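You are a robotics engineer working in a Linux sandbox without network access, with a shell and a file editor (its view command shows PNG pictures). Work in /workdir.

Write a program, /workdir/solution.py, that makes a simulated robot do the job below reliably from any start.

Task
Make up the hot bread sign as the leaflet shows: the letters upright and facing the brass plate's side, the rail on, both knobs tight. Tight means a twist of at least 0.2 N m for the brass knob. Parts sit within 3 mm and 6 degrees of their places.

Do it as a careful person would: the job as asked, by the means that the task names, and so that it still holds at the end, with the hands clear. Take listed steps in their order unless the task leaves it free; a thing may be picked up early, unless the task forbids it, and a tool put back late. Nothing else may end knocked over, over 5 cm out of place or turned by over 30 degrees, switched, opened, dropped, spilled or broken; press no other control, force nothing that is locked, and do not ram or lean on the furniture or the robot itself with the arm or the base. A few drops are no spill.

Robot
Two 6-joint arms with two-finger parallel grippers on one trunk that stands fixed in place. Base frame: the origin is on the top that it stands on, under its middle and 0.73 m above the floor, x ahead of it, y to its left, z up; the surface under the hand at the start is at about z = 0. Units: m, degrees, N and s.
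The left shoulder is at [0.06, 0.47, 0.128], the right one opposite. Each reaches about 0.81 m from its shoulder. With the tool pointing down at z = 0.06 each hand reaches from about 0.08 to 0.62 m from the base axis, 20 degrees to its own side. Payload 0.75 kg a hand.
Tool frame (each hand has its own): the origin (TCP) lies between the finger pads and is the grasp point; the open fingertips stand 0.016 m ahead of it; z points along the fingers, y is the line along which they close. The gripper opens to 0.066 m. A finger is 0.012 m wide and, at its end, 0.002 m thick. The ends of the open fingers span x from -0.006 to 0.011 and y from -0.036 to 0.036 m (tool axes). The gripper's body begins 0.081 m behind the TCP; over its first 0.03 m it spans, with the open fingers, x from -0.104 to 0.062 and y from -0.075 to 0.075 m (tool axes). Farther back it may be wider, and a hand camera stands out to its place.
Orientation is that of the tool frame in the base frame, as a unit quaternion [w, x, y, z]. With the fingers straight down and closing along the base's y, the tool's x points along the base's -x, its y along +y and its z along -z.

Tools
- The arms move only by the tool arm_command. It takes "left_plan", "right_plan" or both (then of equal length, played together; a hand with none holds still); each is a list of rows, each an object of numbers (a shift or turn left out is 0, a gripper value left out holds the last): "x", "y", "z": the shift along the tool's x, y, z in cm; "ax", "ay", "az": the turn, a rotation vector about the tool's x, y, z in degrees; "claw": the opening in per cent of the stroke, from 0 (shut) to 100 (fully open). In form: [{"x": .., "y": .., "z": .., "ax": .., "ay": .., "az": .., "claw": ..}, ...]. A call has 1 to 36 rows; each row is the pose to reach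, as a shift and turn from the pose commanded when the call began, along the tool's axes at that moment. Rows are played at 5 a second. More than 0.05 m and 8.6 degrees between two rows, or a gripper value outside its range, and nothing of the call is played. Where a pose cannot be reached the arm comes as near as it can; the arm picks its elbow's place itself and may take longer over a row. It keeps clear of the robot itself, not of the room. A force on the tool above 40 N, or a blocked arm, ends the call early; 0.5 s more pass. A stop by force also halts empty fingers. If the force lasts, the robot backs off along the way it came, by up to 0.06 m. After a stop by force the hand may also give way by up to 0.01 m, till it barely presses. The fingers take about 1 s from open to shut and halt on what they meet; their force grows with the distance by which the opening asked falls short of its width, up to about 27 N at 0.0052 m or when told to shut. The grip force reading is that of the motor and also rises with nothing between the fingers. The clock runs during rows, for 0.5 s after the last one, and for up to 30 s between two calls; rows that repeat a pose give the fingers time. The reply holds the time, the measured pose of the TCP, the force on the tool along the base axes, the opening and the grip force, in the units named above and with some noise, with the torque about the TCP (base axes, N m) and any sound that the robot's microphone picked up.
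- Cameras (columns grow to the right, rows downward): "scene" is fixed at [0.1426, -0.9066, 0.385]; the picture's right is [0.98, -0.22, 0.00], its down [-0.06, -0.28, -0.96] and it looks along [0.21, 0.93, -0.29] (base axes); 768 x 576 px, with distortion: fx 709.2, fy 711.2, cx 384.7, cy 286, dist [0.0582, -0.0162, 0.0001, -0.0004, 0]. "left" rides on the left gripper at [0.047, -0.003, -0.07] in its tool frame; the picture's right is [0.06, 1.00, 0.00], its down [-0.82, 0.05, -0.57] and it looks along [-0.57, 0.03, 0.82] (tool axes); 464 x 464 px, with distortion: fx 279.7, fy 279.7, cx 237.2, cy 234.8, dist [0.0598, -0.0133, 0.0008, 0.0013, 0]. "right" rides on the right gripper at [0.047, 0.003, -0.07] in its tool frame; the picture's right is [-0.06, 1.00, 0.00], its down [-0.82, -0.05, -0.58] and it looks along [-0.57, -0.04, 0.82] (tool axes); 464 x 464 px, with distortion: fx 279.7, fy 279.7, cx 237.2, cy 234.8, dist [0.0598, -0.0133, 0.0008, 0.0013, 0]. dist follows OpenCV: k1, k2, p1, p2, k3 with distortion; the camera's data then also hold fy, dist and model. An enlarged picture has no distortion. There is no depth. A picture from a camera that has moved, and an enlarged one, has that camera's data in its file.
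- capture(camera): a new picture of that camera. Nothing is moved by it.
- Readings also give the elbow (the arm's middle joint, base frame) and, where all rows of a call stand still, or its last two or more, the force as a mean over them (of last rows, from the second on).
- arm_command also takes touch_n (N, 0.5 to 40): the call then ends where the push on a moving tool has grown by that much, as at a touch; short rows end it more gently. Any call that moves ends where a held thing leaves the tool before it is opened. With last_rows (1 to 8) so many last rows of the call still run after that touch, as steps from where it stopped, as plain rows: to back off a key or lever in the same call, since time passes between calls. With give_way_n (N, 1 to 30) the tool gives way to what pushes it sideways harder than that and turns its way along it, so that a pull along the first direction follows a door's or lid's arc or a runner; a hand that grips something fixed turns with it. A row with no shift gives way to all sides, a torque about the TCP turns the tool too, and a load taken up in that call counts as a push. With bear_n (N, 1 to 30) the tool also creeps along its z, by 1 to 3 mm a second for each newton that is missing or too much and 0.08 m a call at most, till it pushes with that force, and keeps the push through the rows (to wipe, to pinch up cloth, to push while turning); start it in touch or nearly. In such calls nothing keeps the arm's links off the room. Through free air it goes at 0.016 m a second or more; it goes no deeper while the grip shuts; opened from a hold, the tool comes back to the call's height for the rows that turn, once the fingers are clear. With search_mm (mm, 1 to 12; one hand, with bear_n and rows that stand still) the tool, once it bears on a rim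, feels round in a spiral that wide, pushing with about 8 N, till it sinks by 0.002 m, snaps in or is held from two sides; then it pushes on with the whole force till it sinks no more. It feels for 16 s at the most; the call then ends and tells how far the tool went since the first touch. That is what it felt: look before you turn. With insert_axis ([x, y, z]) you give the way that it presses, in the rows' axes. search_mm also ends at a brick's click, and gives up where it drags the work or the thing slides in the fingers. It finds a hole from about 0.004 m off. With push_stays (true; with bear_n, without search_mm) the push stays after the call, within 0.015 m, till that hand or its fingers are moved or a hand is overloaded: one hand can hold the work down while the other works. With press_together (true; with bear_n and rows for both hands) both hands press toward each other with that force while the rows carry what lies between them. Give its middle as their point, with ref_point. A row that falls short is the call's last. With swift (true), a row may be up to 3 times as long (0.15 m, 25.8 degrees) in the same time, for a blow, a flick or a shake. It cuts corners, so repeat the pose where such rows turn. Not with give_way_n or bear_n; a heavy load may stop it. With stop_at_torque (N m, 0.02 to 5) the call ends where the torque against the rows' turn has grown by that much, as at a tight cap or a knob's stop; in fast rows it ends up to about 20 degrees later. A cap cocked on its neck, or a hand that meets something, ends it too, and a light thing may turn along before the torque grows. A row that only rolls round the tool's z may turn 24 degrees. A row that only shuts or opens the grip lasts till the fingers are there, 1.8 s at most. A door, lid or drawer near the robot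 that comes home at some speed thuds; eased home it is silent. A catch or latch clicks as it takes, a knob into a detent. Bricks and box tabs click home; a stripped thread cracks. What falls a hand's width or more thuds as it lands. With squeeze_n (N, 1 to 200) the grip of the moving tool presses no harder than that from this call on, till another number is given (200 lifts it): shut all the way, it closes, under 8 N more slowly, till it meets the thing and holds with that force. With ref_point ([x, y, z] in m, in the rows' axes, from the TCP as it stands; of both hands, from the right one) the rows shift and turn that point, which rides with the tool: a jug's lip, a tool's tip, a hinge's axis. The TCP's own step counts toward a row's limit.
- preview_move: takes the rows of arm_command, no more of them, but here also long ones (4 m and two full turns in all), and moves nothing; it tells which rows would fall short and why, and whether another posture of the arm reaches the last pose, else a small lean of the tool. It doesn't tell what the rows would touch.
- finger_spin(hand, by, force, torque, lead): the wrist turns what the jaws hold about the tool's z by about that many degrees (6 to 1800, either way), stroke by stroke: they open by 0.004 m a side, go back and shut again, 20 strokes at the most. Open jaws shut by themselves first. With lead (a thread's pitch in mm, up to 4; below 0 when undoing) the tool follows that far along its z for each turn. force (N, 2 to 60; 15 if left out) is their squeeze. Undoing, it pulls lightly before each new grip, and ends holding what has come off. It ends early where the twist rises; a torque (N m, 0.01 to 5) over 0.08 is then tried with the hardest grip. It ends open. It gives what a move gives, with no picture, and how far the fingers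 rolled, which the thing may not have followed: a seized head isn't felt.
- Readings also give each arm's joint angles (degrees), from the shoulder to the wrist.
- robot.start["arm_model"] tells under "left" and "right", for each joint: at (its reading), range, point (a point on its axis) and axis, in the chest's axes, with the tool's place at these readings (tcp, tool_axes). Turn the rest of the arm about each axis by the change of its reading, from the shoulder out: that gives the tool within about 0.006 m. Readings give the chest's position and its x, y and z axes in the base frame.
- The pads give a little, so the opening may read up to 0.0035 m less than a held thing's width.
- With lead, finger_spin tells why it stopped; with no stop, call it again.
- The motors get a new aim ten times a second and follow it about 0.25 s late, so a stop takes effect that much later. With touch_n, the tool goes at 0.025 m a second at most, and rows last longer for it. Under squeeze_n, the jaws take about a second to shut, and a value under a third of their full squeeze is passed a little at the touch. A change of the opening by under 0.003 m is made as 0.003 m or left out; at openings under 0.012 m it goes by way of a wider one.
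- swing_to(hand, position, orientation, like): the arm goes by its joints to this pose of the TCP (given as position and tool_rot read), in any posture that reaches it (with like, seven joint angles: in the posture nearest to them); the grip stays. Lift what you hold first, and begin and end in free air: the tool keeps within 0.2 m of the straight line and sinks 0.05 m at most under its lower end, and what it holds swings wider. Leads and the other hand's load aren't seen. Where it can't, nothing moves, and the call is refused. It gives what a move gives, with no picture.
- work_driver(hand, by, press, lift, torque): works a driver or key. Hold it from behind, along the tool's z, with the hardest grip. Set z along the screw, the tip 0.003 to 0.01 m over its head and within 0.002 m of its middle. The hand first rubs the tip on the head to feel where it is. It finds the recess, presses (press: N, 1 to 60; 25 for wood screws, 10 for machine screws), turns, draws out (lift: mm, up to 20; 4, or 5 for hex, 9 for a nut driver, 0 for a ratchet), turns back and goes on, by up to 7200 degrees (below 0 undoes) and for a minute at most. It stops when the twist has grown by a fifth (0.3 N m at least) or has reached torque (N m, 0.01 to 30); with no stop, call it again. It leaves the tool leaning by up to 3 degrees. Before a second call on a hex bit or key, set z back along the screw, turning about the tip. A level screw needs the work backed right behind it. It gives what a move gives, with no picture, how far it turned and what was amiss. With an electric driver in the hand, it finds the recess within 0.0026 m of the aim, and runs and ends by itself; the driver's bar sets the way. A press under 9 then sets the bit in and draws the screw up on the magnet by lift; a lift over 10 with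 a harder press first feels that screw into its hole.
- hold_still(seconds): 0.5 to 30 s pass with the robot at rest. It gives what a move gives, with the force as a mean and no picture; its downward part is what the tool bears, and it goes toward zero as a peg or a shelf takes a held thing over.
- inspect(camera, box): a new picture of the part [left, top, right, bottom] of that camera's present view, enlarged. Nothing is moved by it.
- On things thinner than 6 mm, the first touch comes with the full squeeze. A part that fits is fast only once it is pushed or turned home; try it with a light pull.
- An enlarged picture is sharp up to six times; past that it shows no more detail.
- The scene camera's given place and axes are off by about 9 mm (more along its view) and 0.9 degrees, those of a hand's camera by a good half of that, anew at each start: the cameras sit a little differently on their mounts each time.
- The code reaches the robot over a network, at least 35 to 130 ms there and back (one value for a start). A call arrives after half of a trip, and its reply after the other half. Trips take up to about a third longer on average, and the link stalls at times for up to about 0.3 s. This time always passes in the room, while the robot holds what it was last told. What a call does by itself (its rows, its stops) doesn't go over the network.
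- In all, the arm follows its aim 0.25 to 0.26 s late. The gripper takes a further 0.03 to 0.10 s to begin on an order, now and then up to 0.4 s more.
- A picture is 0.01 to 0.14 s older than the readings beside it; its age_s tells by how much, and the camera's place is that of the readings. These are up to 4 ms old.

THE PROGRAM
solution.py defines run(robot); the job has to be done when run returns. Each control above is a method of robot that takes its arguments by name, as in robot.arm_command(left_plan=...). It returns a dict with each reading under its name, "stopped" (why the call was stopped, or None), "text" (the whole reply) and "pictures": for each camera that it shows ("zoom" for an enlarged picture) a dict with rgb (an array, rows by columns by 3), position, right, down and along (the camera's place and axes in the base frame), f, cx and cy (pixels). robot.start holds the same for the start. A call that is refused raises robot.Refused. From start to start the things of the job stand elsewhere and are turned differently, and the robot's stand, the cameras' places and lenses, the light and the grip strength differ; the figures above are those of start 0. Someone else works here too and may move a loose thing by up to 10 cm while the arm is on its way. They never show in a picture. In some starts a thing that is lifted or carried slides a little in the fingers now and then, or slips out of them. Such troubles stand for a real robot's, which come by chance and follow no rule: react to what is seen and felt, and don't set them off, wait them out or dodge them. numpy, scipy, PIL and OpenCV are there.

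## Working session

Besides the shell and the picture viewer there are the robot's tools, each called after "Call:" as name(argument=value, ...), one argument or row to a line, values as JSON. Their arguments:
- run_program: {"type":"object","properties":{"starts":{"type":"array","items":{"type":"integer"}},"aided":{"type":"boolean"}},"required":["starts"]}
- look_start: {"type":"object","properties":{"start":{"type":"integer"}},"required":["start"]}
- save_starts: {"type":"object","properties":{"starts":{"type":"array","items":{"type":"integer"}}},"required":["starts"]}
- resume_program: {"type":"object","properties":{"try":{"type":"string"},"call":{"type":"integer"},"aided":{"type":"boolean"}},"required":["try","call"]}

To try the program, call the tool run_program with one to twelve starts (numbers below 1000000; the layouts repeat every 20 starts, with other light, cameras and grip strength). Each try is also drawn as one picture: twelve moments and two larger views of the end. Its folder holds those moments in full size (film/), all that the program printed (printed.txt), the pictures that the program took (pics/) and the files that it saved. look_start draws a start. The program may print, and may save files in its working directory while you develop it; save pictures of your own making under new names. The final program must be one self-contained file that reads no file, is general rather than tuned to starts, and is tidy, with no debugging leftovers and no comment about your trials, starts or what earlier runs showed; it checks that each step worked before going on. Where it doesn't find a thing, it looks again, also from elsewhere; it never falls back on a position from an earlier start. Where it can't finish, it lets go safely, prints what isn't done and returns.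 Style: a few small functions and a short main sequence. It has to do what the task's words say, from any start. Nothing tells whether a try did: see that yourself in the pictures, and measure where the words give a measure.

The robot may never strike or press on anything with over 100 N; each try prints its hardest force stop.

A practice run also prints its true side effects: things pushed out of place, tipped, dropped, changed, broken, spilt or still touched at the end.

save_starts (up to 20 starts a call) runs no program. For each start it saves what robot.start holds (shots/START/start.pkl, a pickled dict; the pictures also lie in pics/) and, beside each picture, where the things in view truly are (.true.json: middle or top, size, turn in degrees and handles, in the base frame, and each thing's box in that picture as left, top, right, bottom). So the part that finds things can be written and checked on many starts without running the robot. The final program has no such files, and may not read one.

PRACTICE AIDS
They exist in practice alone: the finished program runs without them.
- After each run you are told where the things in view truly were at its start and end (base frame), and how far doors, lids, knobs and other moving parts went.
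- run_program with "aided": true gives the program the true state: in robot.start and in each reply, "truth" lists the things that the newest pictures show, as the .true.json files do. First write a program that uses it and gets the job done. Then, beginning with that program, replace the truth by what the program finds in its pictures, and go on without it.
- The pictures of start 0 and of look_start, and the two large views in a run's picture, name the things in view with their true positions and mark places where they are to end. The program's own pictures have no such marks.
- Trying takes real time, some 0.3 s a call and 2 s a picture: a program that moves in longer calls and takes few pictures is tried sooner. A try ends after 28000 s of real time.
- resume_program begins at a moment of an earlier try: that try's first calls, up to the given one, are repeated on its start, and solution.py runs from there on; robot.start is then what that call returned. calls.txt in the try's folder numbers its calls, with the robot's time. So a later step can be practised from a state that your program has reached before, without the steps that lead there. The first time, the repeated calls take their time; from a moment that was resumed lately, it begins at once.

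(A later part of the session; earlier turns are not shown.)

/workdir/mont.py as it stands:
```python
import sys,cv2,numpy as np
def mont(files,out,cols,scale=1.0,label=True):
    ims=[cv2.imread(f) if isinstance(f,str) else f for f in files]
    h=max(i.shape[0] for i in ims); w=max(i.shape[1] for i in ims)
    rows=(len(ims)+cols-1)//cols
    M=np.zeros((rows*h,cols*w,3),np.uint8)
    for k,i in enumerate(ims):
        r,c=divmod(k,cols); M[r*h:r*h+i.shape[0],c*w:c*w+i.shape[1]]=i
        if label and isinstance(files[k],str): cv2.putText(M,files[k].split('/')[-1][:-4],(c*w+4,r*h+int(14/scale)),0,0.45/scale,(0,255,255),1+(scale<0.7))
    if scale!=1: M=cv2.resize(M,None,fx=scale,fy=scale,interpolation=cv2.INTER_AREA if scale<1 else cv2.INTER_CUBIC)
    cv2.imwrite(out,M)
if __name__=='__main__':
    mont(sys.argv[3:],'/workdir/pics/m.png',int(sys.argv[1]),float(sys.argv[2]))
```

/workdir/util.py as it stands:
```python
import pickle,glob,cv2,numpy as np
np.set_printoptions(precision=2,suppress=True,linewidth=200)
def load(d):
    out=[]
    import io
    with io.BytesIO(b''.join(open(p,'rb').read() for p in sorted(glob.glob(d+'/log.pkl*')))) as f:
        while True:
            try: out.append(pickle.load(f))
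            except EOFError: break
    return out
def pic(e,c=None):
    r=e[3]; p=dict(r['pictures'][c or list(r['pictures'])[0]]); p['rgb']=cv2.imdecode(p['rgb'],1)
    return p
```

```bash
cd /workdir && D=runs/036_start195; python mont.py 2 0.8 $D/f167.jpg $D/f172.jpg $D/f222.jpg $D/f234.jpg; cat tr2.py; python tr2.py $D 100 240 250 -347 90 | cut -c1-300 | head -60
```

```text
import sys
from util import *
d,a,b=sys.argv[1],int(sys.argv[2]),int(sys.argv[3]); c0=np.array([float(x) for x in sys.argv[4:6]])/1000; R=float(sys.argv[6])/1000
for n,c,kw,r in load(d):
    if a<=n<=b and r:
        t=[(t['name'],list((np.array(t['centre'])*1000).round(1).tolist()),t.get('yaw'),t.get('tilt')) for t in r.get('truth',[]) if 'centre' in t and np.linalg.norm(np.array(t['centre'][:2])-c0)<R]
        print(n,c[:3],kw.get('camera',''),t or '')
100 pre  [('letter u tile', [194.0, -322.0, 35.0], -68.0, 0), ('letter p tile', [211.0, -364.0, 35.0], -68.0, 0), ('letter o tile', [250.0, -300.0, 55.0], -68.0, 0), ('letter e tile', [267.0, -342.0, 55.0], -68.0, 0), ('accented letter a tile', [284.0, -385.0, 55.0], -68.0, 0), ('letter r tile', [22
101 pre  [('letter u tile', [194.0, -322.0, 35.0], -68.0, 0), ('letter p tile', [211.0, -364.0, 35.0], -68.0, 0), ('letter o tile', [250.0, -300.0, 55.0], -68.0, 0), ('letter e tile', [267.0, -342.0, 55.0], -68.0, 0), ('accented letter a tile', [284.0, -385.0, 55.0], -68.0, 0), ('letter r tile', [22
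102 pre  [('letter u tile', [194.0, -322.0, 35.0], -68.0, 0), ('letter p tile', [211.0, -364.0, 35.0], -68.0, 0), ('letter o tile', [250.0, -300.0, 55.0], -68.0, 0), ('letter e tile', [267.0, -342.0, 55.0], -68.0, 0), ('accented letter a tile', [284.0, -385.0, 55.0], -68.0, 0), ('letter r tile', [22
103 pre  [('letter u tile', [194.0, -322.0, 35.0], -68.0, 0), ('letter p tile', [211.0, -364.0, 35.0], -68.0, 0), ('letter o tile', [250.0, -300.0, 55.0], -68.0, 0), ('letter e tile', [267.0, -342.0, 55.0], -68.0, 0), ('accented letter a tile', [284.0, -385.0, 55.0], -68.0, 0), ('letter r tile', [22
104 pre  [('letter u tile', [194.0, -322.0, 35.0], -68.0, 0), ('letter p tile', [211.0, -364.0, 35.0], -68.0, 0), ('letter o tile', [250.0, -300.0, 55.0], -68.0, 0), ('letter e tile', [267.0, -342.0, 55.0], -68.0, 0), ('accented letter a tile', [284.0, -385.0, 55.0], -68.0, 0), ('letter r tile', [22
105 pre  [('letter u tile', [194.0, -322.0, 35.0], -68.0, 0), ('letter p tile', [211.0, -364.0, 35.0], -68.0, 0), ('letter o tile', [250.0, -300.0, 55.0], -68.0, 0), ('letter e tile', [267.0, -342.0, 55.0], -68.0, 0), ('accented letter a tile', [284.0, -385.0, 55.0], -68.0, 0), ('letter r tile', [22
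106 pre  [('letter u tile', [194.0, -322.0, 35.0], -68.0, 0), ('letter p tile', [211.0, -364.0, 35.0], -68.0, 0), ('letter o tile', [250.0, -300.0, 55.0], -68.0, 0), ('letter e tile', [267.0, -342.0, 55.0], -68.0, 0), ('accented letter a tile', [284.0, -385.0, 55.0], -68.0, 0), ('letter r tile', [22
107 arm  [('letter u tile', [194.0, -322.0, 35.0], -68.0, 0), ('letter p tile', [211.0, -364.0, 35.0], -68.0, 0), ('letter o tile', [250.0, -300.0, 55.0], -68.0, 0), ('letter e tile', [267.0, -342.0, 55.0], -68.0, 0), ('accented letter a tile', [284.0, -385.0, 55.0], -68.0, 0), ('letter r tile', [22
108 swi  [('letter u tile', [194.0, -322.0, 35.0], -68.0, 0), ('letter p tile', [211.0, -364.0, 35.0], -68.0, 0), ('letter o tile', [250.0, -300.0, 55.0], -68.0, 0), ('letter e tile', [267.0, -342.0, 55.0], -68.0, 0), ('accented letter a tile', [284.0, -385.0, 55.0], -68.0, 0), ('letter r tile', [22
109 cap right [('letter u tile', [194.0, -322.0, 35.0], -68.0, 0), ('letter p tile', [211.0, -364.0, 35.0], -68.0, 0), ('letter o tile', [250.0, -300.0, 55.0], -68.0, 0), ('letter e tile', [267.0, -342.0, 55.0], -68.0, 0), ('accented letter a tile', [284.0, -385.0, 55.0], -68.0, 0), ('letter r tile'
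110 arm  [('letter u tile', [194.0, -322.0, 35.0], -68.0, 0), ('letter p tile', [211.0, -364.0, 35.0], -68.0, 0), ('letter o tile', [250.0, -300.0, 55.0], -68.0, 0), ('letter e tile', [267.0, -342.0, 55.0], -68.0, 0), ('accented letter a tile', [284.0, -385.0, 55.0], -68.0, 0), ('letter r tile', [22
111 cap right [('letter u tile', [194.0, -322.0, 35.0], -68.0, 0), ('letter p tile', [211.0, -364.0, 35.0], -68.0, 0), ('letter o tile', [250.0, -300.0, 55.0], -68.0, 0), ('letter e tile', [267.0, -342.0, 55.0], -68.0, 0), ('accented letter a tile', [284.0, -385.0, 55.0], -68.0, 0), ('letter r tile'
112 arm  [('letter u tile', [198.0, -317.0, 36.0], -68.0, 12), ('letter p tile', [211.0, -364.0, 35.0], -69.0, 0), ('letter o tile', [250.0, -300.0, 55.0], -69.0, 0), ('letter e tile', [267.0, -342.0, 55.0], -69.0, 0), ('accented letter a tile', [284.0, -385.0, 55.0], -69.0, 0), ('letter r tile', [2
113 arm  [('letter u tile', [198.0, -319.0, 35.0], -69.0, 11), ('letter p tile', [210.0, -364.0, 35.0], -69.0, 1), ('letter o tile', [250.0, -299.0, 55.0], -69.0, 0), ('letter e tile', [267.0, -342.0, 55.0], -69.0, 0), ('accented letter a tile', [284.0, -385.0, 55.0], -69.0, 0), ('letter r tile', [2
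114 arm  [('letter u tile', [198.0, -319.0, 35.0], -69.0, 11), ('letter p tile', [211.0, -364.0, 60.0], -68.0, 1), ('letter o tile', [250.0, -299.0, 55.0], -69.0, 0), ('letter e tile', [266.0, -342.0, 55.0], -69.0, 0), ('accented letter a tile', [283.0, -385.0, 55.0], -69.0, 0), ('letter r tile', [2
115 arm  [('letter u tile', [198.0, -319.0, 35.0], -69.0, 11), ('letter p tile', [211.0, -364.0, 94.0], -68.0, 1), ('letter o tile', [250.0, -299.0, 55.0], -69.0, 0), ('letter e tile', [266.0, -342.0, 55.0], -69.0, 0), ('accented letter a tile', [283.0, -385.0, 55.0], -69.0, 0), ('letter r tile', [2
116 cap right [('letter u tile', [198.0, -319.0, 35.0], -69.0, 11), ('letter p tile', [211.0, -364.0, 94.0], -68.0, 1), ('letter o tile', [250.0, -299.0, 55.0], -69.0, 0), ('letter e tile', [266.0, -342.0, 55.0], -69.0, 0), ('accented letter a tile', [283.0, -385.0, 55.0], -69.0, 0), ('letter r tile
117 arm  [('letter u tile', [198.0, -319.0, 35.0], -69.0, 11), ('letter p tile', [213.0, -363.0, 166.0], -68.0, 1), ('letter o tile', [250.0, -299.0, 55.0], -69.0, 0), ('letter e tile', [266.0, -342.0, 55.0], -69.0, 0), ('accented letter a tile', [283.0, -385.0, 55.0], -69.0, 0), ('letter r tile', [
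118 arm  [('letter u tile', [198.0, -319.0, 35.0], -69.0, 11), ('letter o tile', [250.0, -299.0, 55.0], -69.0, 0), ('letter e tile', [266.0, -342.0, 55.0], -69.0, 0), ('accented letter a tile', [283.0, -385.0, 55.0], -69.0, 0)]
119 swi  [('letter u tile', [198.0, -319.0, 35.0], -69.0, 11), ('letter o tile', [250.0, -299.0, 55.0], -69.0, 0), ('letter e tile', [266.0, -342.0, 55.0], -69.0, 0), ('accented letter a tile', [283.0, -385.0, 55.0], -69.0, 0)]
120 arm  [('letter u tile', [198.0, -319.0, 35.0], -69.0, 11), ('letter o tile', [250.0, -299.0, 55.0], -69.0, 0), ('letter e tile', [266.0, -342.0, 55.0], -69.0, 0), ('accented letter a tile', [283.0, -385.0, 55.0], -69.0, 0)]
121 cap right [('letter u tile', [198.0, -319.0, 35.0], -69.0, 11), ('letter o tile', [250.0, -299.0, 55.0], -69.0, 0), ('letter e tile', [266.0, -342.0, 55.0], -69.0, 0), ('accented letter a tile', [283.0, -385.0, 55.0], -69.0, 0)]
122 arm  [('letter u tile', [198.0, -319.0, 35.0], -69.0, 11), ('letter o tile', [250.0, -299.0, 55.0], -69.0, 0), ('letter e tile', [266.0, -342.0, 55.0], -69.0, 0), ('accented letter a tile', [283.0, -385.0, 55.0], -69.0, 0)]
123 cap right [('letter u tile', [198.0, -319.0, 35.0], -69.0, 11), ('letter o tile', [250.0, -299.0, 55.0], -69.0, 0), ('letter e tile', [266.0, -342.0, 55.0], -69.0, 0), ('accented letter a tile', [283.0, -385.0, 55.0], -69.0, 0)]
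124 arm  [('letter u tile', [198.0, -319.0, 35.0], -69.0, 11), ('letter o tile', [250.0, -299.0, 55.0], -69.0, 0), ('letter e tile', [266.0, -342.0, 55.0], -69.0, 0), ('accented letter a tile', [283.0, -385.0, 55.0], -69.0, 0)]
125 arm  [('letter u tile', [198.0, -319.0, 35.0], -69.0, 11), ('letter o tile', [250.0, -299.0, 55.0], -69.0, 0), ('letter e tile', [266.0, -342.0, 55.0], -69.0, 0), ('accented letter a tile', [283.0, -385.0, 55.0], -69.0, 0)]
126 arm  [('letter u tile', [198.0, -319.0, 35.0], -69.0, 11), ('letter o tile', [250.0, -299.0, 55.0], -69.0, 0), ('letter e tile', [266.0, -342.0, 55.0], -69.0, 0), ('accented letter a tile', [283.0, -385.0, 55.0], -69.0, 0)]
127 cap right [('letter u tile', [198.0, -319.0, 35.0], -69.0, 11), ('letter o tile', [250.0, -299.0, 55.0], -69.0, 0), ('letter e tile', [266.0, -342.0, 55.0], -69.0, 0), ('accented letter a tile', [283.0, -385.0, 55.0], -69.0, 0)]
128 arm  [('letter u tile', [198.0, -319.0, 35.0], -69.0, 11), ('letter o tile', [250.0, -299.0, 55.0], -69.0, 0), ('letter e tile', [266.0, -342.0, 55.0], -69.0, 0), ('accented letter a tile', [283.0, -385.0, 55.0], -69.0, 0)]
129 cap right [('letter u tile', [198.0, -319.0, 35.0], -69.0, 11), ('letter o tile', [250.0, -299.0, 55.0], -69.0, 0), ('letter e tile', [266.0, -342.0, 55.0], -69.0, 0), ('accented letter a tile', [283.0, -385.0, 55.0], -69.0, 0)]
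130 arm  [('letter u tile', [198.0, -319.0, 35.0], -69.0, 11), ('letter o tile', [250.0, -299.0, 55.0], -69.0, 0), ('letter e tile', [266.0, -342.0, 55.0], -69.0, 0), ('accented letter a tile', [283.0, -385.0, 55.0], -69.0, 0)]
131 arm  [('letter u tile', [198.0, -319.0, 35.0], -69.0, 11), ('letter o tile', [250.0, -299.0, 55.0], -69.0, 0), ('letter e tile', [266.0, -342.0, 55.0], -69.0, 0), ('accented letter a tile', [283.0, -385.0, 55.0], -69.0, 0), ('letter r tile', [227.0, -407.0, 35.0], -69.0, 0)]
132 swi  [('letter u tile', [198.0, -319.0, 35.0], -69.0, 11), ('letter o tile', [250.0, -299.0, 55.0], -69.0, 0), ('letter e tile', [266.0, -342.0, 55.0], -69.0, 0), ('accented letter a tile', [283.0, -385.0, 55.0], -69.0, 0), ('letter r tile', [227.0, -407.0, 35.0], -69.0, 0)]
133 arm  [('letter u tile', [198.0, -319.0, 35.0], -69.0, 11), ('letter o tile', [250.0, -299.0, 55.0], -69.0, 0), ('letter e tile', [266.0, -342.0, 55.0], -69.0, 0), ('accented letter a tile', [283.0, -385.0, 55.0], -69.0, 0), ('letter r tile', [227.0, -407.0, 35.0], -69.0, 0), ('letter block', [23
134 swi  [('letter u tile', [198.0, -319.0, 35.0], -69.0, 11), ('letter o tile', [250.0, -299.0, 55.0], -69.0, 0), ('letter e tile', [266.0, -342.0, 55.0], -69.0, 0), ('accented letter a tile', [283.0, -385.0, 55.0], -69.0, 0), ('letter r tile', [227.0, -407.0, 35.0], -69.0, 0), ('letter block', [23
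135 cap left [('letter u tile', [198.0, -319.0, 35.0], -69.0, 11), ('letter o tile', [250.0, -299.0, 55.0], -69.0, 0), ('letter e tile', [266.0, -342.0, 55.0], -69.0, 0), ('accented letter a tile', [283.0, -385.0, 55.0], -69.0, 0), ('letter r tile', [227.0, -407.0, 35.0], -69.0, 0), ('letter block',
136 arm  [('letter u tile', [198.0, -319.0, 35.0], -69.0, 11), ('letter o tile', [250.0, -299.0, 55.0], -69.0, 0), ('letter e tile', [266.0, -342.0, 55.0], -69.0, 0), ('accented letter a tile', [283.0, -385.0, 55.0], -69.0, 0), ('letter r tile', [227.0, -407.0, 35.0], -69.0, 0), ('letter block', [23
137 cap left [('letter u tile', [198.0, -319.0, 35.0], -69.0, 11), ('letter o tile', [250.0, -299.0, 55.0], -69.0, 0), ('letter e tile', [266.0, -342.0, 55.0], -69.0, 0), ('accented letter a tile', [283.0, -385.0, 55.0], -69.0, 0), ('letter r tile', [227.0, -407.0, 35.0], -69.0, 0), ('letter block',
138 arm  [('letter u tile', [198.0, -319.0, 35.0], -69.0, 11), ('letter o tile', [250.0, -299.0, 55.0], -69.0, 0), ('letter e tile', [266.0, -342.0, 55.0], -69.0, 0), ('accented letter a tile', [283.0, -385.0, 55.0], -69.0, 0), ('letter r tile', [227.0, -407.0, 35.0], -69.0, 0), ('letter block', [23
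139 arm  [('letter u tile', [198.0, -319.0, 35.0], -69.0, 11), ('letter o tile', [250.0, -299.0, 55.0], -69.0, 0), ('letter e tile', [266.0, -342.0, 55.0], -69.0, 0), ('accented letter a tile', [283.0, -385.0, 55.0], -69.0, 0), ('letter r tile', [227.0, -407.0, 35.0], -69.0, 0), ('letter block', [23
140 arm  [('letter u tile', [198.0, -319.0, 35.0], -69.0, 11), ('letter o tile', [250.0, -299.0, 55.0], -69.0, 0), ('letter e tile', [266.0, -342.0, 55.0], -69.0, 0), ('accented letter a tile', [283.0, -385.0, 55.0], -69.0, 0), ('letter r tile', [227.0, -407.0, 35.0], -69.0, 0), ('letter block', [23
141 arm  [('letter u tile', [198.0, -319.0, 35.0], -69.0, 11), ('letter o tile', [250.0, -299.0, 55.0], -69.0, 0), ('letter e tile', [266.0, -342.0, 55.0], -69.0, 0), ('accented letter a tile', [283.0, -385.0, 55.0], -69.0, 0), ('letter r tile', [227.0, -407.0, 35.0], -69.0, 0), ('letter block', [23
142 arm  [('letter u tile', [198.0, -319.0, 35.0], -69.0, 11), ('letter o tile', [250.0, -299.0, 55.0], -69.0, 0), ('letter e tile', [266.0, -342.0, 55.0], -69.0, 0), ('accented letter a tile', [283.0, -385.0, 55.0], -69.0, 0), ('letter r tile', [227.0, -407.0, 35.0], -69.0, 0), ('letter block', [23
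143 cap left [('letter u tile', [198.0, -319.0, 35.0], -69.0, 11), ('letter o tile', [250.0, -299.0, 55.0], -69.0, 0), ('letter e tile', [266.0, -342.0, 55.0], -69.0, 0), ('accented letter a tile', [283.0, -385.0, 55.0], -69.0, 0), ('letter r tile', [227.0, -407.0, 35.0], -69.0, 0), ('letter block',
144 arm  [('letter u tile', [198.0, -319.0, 35.0], -69.0, 11), ('letter o tile', [250.0, -299.0, 55.0], -69.0, 0), ('letter e tile', [266.0, -342.0, 55.0], -69.0, 0), ('accented letter a tile', [283.0, -385.0, 55.0], -69.0, 0), ('letter r tile', [227.0, -407.0, 35.0], -69.0, 0), ('letter block', [23
145 arm  [('letter u tile', [198.0, -319.0, 35.0], -69.0, 11), ('letter o tile', [250.0, -299.0, 55.0], -69.0, 0), ('letter e tile', [266.0, -342.0, 55.0], -69.0, 0), ('accented letter a tile', [283.0, -385.0, 55.0], -69.0, 0), ('letter r tile', [227.0, -407.0, 35.0], -69.0, 0)]
146 swi  [('letter u tile', [198.0, -319.0, 35.0], -69.0, 11), ('letter o tile', [250.0, -299.0, 55.0], -69.0, 0), ('letter e tile', [266.0, -342.0, 55.0], -69.0, 0), ('accented letter a tile', [283.0, -385.0, 55.0], -69.0, 0), ('letter r tile', [227.0, -407.0, 35.0], -69.0, 0)]
147 arm  [('letter u tile', [198.0, -319.0, 35.0], -69.0, 11), ('letter o tile', [250.0, -299.0, 55.0], -69.0, 0), ('letter e tile', [266.0, -342.0, 55.0], -69.0, 0), ('accented letter a tile', [283.0, -385.0, 55.0], -69.0, 0)]
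148 cap left [('letter u tile', [198.0, -319.0, 35.0], -69.0, 11), ('letter o tile', [250.0, -299.0, 55.0], -69.0, 0), ('letter e tile', [266.0, -342.0, 55.0], -69.0, 0), ('accented letter a tile', [283.0, -385.0, 55.0], -69.0, 0)]
149 cap left [('letter u tile', [198.0, -319.0, 35.0], -69.0, 11), ('letter o tile', [250.0, -299.0, 55.0], -69.0, 0), ('letter e tile', [266.0, -342.0, 55.0], -69.0, 0), ('accented letter a tile', [283.0, -385.0, 55.0], -69.0, 0)]
150 arm  [('letter u tile', [198.0, -319.0, 35.0], -69.0, 11), ('letter o tile', [250.0, -299.0, 55.0], -69.0, 0), ('letter e tile', [266.0, -342.0, 55.0], -69.0, 0), ('accented letter a tile', [283.0, -385.0, 55.0], -69.0, 0)]
151 cap left [('letter u tile', [198.0, -319.0, 35.0], -69.0, 11), ('letter o tile', [250.0, -299.0, 55.0], -69.0, 0), ('letter e tile', [266.0, -342.0, 55.0], -69.0, 0), ('accented letter a tile', [283.0, -385.0, 55.0], -69.0, 0)]
152 arm  [('letter u tile', [198.0, -319.0, 35.0], -69.0, 11), ('letter o tile', [250.0, -299.0, 55.0], -69.0, 0), ('letter e tile', [266.0, -342.0, 55.0], -69.0, 0), ('accented letter a tile', [283.0, -385.0, 55.0], -69.0, 0)]
153 arm  [('letter u tile', [198.0, -319.0, 35.0], -69.0, 11), ('letter o tile', [250.0, -299.0, 55.0], -69.0, 0), ('letter e tile', [266.0, -342.0, 55.0], -69.0, 0), ('accented letter a tile', [283.0, -385.0, 55.0], -69.0, 0)]
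154 arm  [('letter u tile', [198.0, -319.0, 35.0], -69.0, 11), ('letter o tile', [250.0, -299.0, 55.0], -69.0, 0), ('letter e tile', [266.0, -342.0, 55.0], -69.0, 0), ('accented letter a tile', [283.0, -385.0, 55.0], -69.0, 0)]
155 arm  [('letter u tile', [198.0, -319.0, 35.0], -69.0, 11), ('letter o tile', [250.0, -299.0, 55.0], -69.0, 0), ('letter e tile', [266.0, -342.0, 55.0], -69.0, 0), ('accented letter a tile', [283.0, -385.0, 55.0], -69.0, 0)]
156 arm  [('letter u tile', [198.0, -319.0, 35.0], -69.0, 11), ('letter o tile', [250.0, -299.0, 55.0], -69.0, 0), ('letter e tile', [266.0, -342.0, 55.0], -69.0, 0), ('accented letter a tile', [283.0, -385.0, 55.0], -69.0, 0)]
157 arm  [('letter u tile', [198.0, -319.0, 35.0], -69.0, 11), ('letter o tile', [250.0, -299.0, 55.0], -69.0, 0), ('letter e tile', [266.0, -342.0, 55.0], -69.0, 0), ('accented letter a tile', [283.0, -385.0, 55.0], -69.0, 0), ('letter r tile', [227.0, -407.0, 35.0], -69.0, 0)]
158 arm  [('letter u tile', [198.0, -319.0, 35.0], -69.0, 11), ('letter o tile', [250.0, -299.0, 55.0], -69.0, 0), ('letter e tile', [266.0, -342.0, 55.0], -69.0, 0), ('accented letter a tile', [283.0, -385.0, 55.0], -69.0, 0), ('letter r tile', [227.0, -407.0, 35.0], -69.0, 0)]
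159 swi  [('letter u tile', [198.0, -319.0, 35.0], -69.0, 11), ('letter o tile', [250.0, -299.0, 55.0], -69.0, 0), ('letter e tile', [266.0, -342.0, 55.0], -69.0, 0), ('accented letter a tile', [283.0, -385.0, 55.0], -69.0, 0), ('letter r tile', [227.0, -407.0, 35.0], -69.0, 0)]
```

View /workdir/pics/m.png

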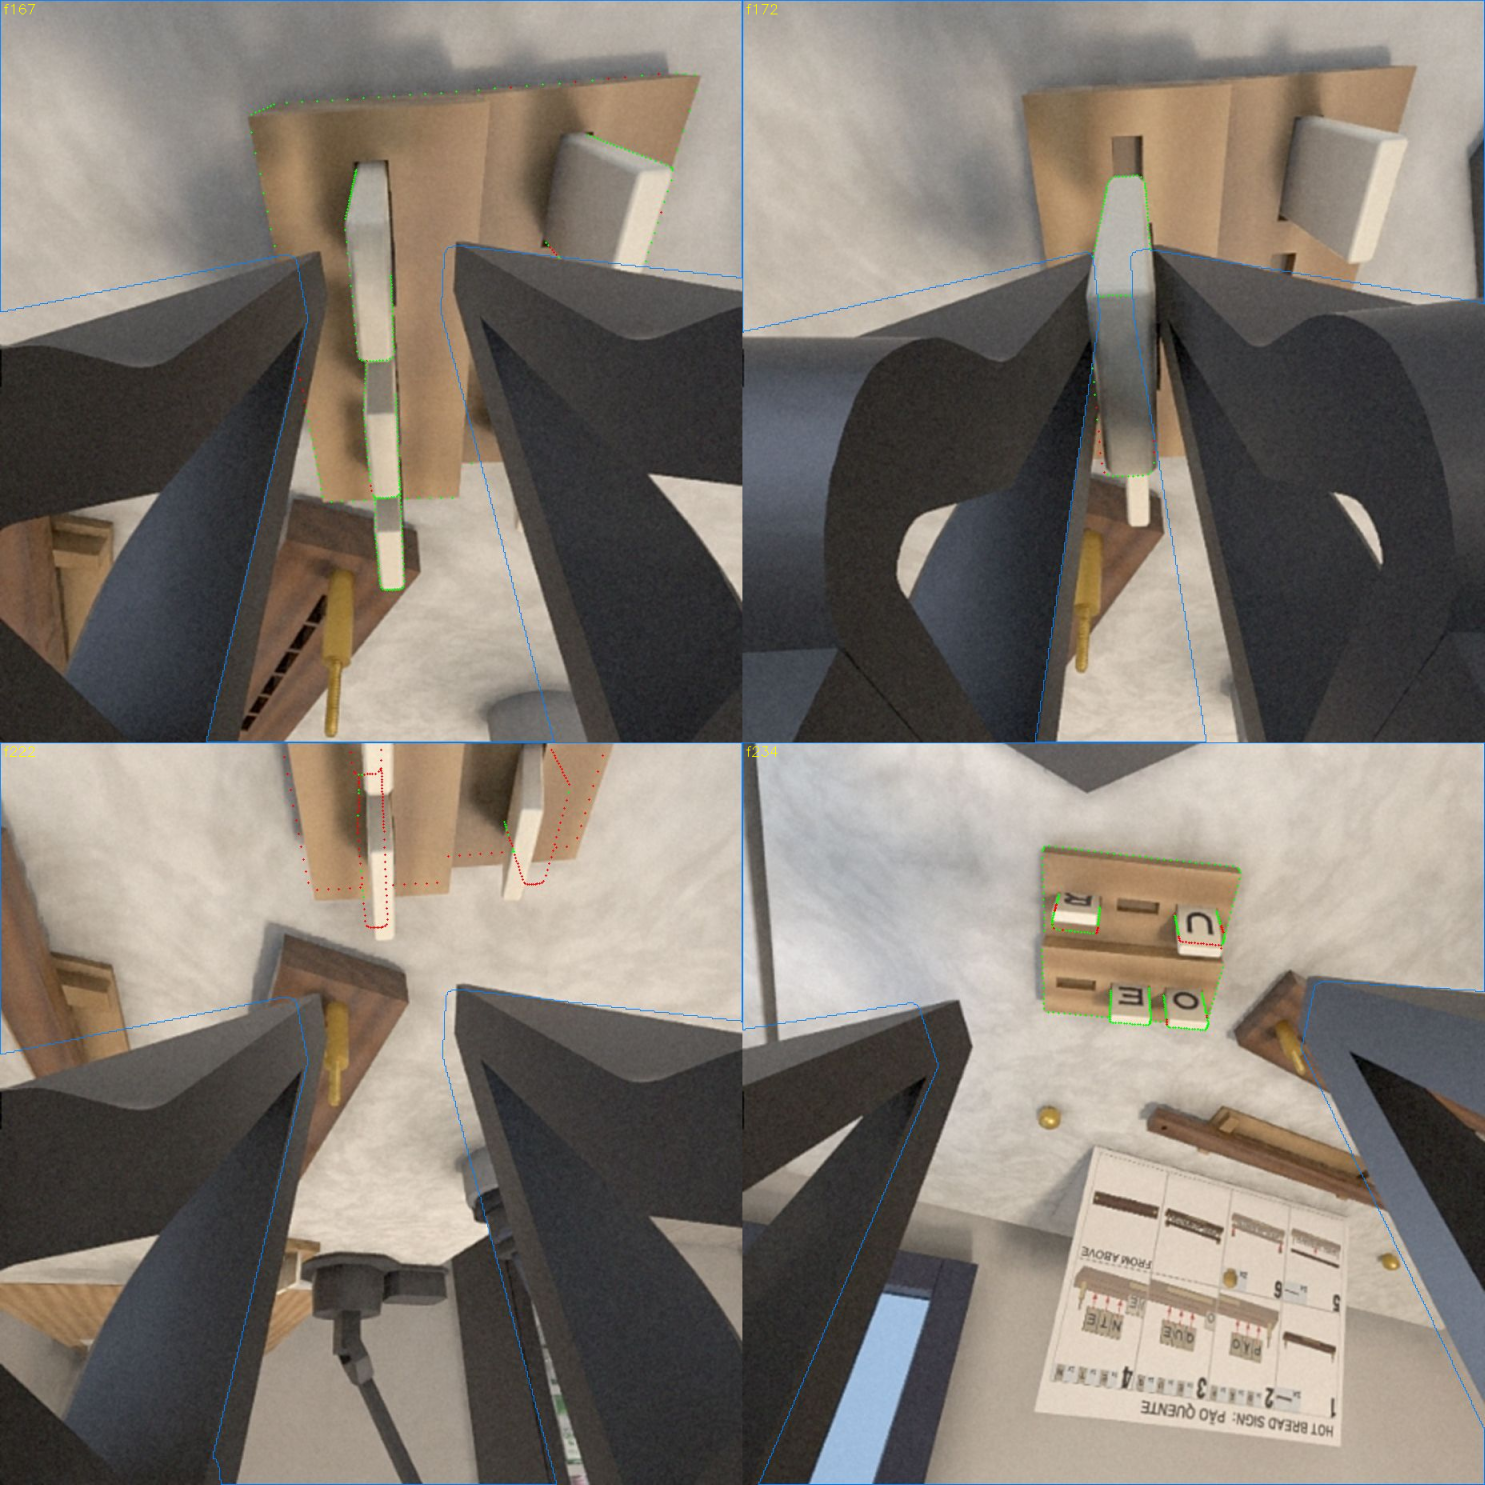

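```bash
cd /workdir && cat replay.py; cat t_side.py; cat util.py; D=runs/036_start195; python mont.py 2 0.7 $D/f028.jpg $D/f031.jpg $D/f034.jpg $D/f111.jpg
```

```text
import sys,os,shutil,importlib.util
from util import *
class Done(BaseException): pass
class Replay:
    replay=True
    class Refused(Exception): pass
    def __init__(s,d,last=10**9):
        s.L=[e for e in load(d) if e[3]]; s.i=0; s.n=0; s.start=s.get(0); s.last=last
    def get(s,i):
        e=s.L[i]; r=dict(e[3]); r['pictures']={c:pic(e,c) for c in r['pictures']}; s.n=e[0]; return r
    def note(s,*a,**k): pass
    def __getattr__(s,name):
        def call(**kw):
            if s.i+1>=len(s.L) or s.n>=s.last: raise Done
            if name in('capture','inspect'):
                s.i+=1
                while s.L[s.i][1]!=name:
                    s.i+=1
                    if s.i>=len(s.L): raise Done
                if s.L[s.i][2]['camera']!=kw['camera']: print('diverged at',s.n); raise Done
            elif s.L[s.i+1][1]==name: s.i+=1
            else: return s.get(max(i for i in range(s.i+1) if 'left_width' in s.L[i][3]))
            return s.get(s.i)
        return call
def module(path):
    sp=importlib.util.spec_from_file_location('sol',path); m=importlib.util.module_from_spec(sp); sp.loader.exec_module(m); return m
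def go(m,d,last=10**9,out='/tmp/rp'):
    shutil.rmtree(out,ignore_errors=True); os.makedirs(out); m.DEV.update(out=out,f=None,k=0)
    try: m.run(Replay(d,last))
    except Done: pass
if __name__=='__main__':
    go(module('/workdir/solution.py'),sys.argv[1],int(sys.argv[2]) if len(sys.argv)>2 else 10**9)
from replay import *
m=module('old/sol033.py')
f1=m.Rig.follow
m.Rig.follow=lambda s,*a,**k: (m._follow if m.DEV['robot'].n<5 else f1)(s,*a,**k)
_s=m.World.sees
def sees(w,view,thing):
    r=_s(w,view,thing)
    if r and view.camera()[2,3]>.25:
        eye=m.apply(m.inv(w.base.pose()),view.camera()[:3,3])
        fits=[(t.letter,w.fit(view,t)[0]) for t in w.tiles if t.holder is w.base]
        if fits: print(view.n,thing.name,(eye*1000).round(),*[f"{l}:{f.share:.2f}/{f.count}" for l,f in fits])
    return r
m.World.sees=sees
d=sys.argv[1]; go(m,'runs/033_start'+d,int(sys.argv[2]),'/tmp/rp'+d)
import pickle,glob,cv2,numpy as np
np.set_printoptions(precision=2,suppress=True,linewidth=200)
def load(d):
    out=[]
    import io
    with io.BytesIO(b''.join(open(p,'rb').read() for p in sorted(glob.glob(d+'/log.pkl*')))) as f:
        while True:
            try: out.append(pickle.load(f))
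            except EOFError: break
    return out
def pic(e,c=None):
    r=e[3]; p=dict(r['pictures'][c or list(r['pictures'])[0]]); p['rgb']=cv2.imdecode(p['rgb'],1)
    return p
```

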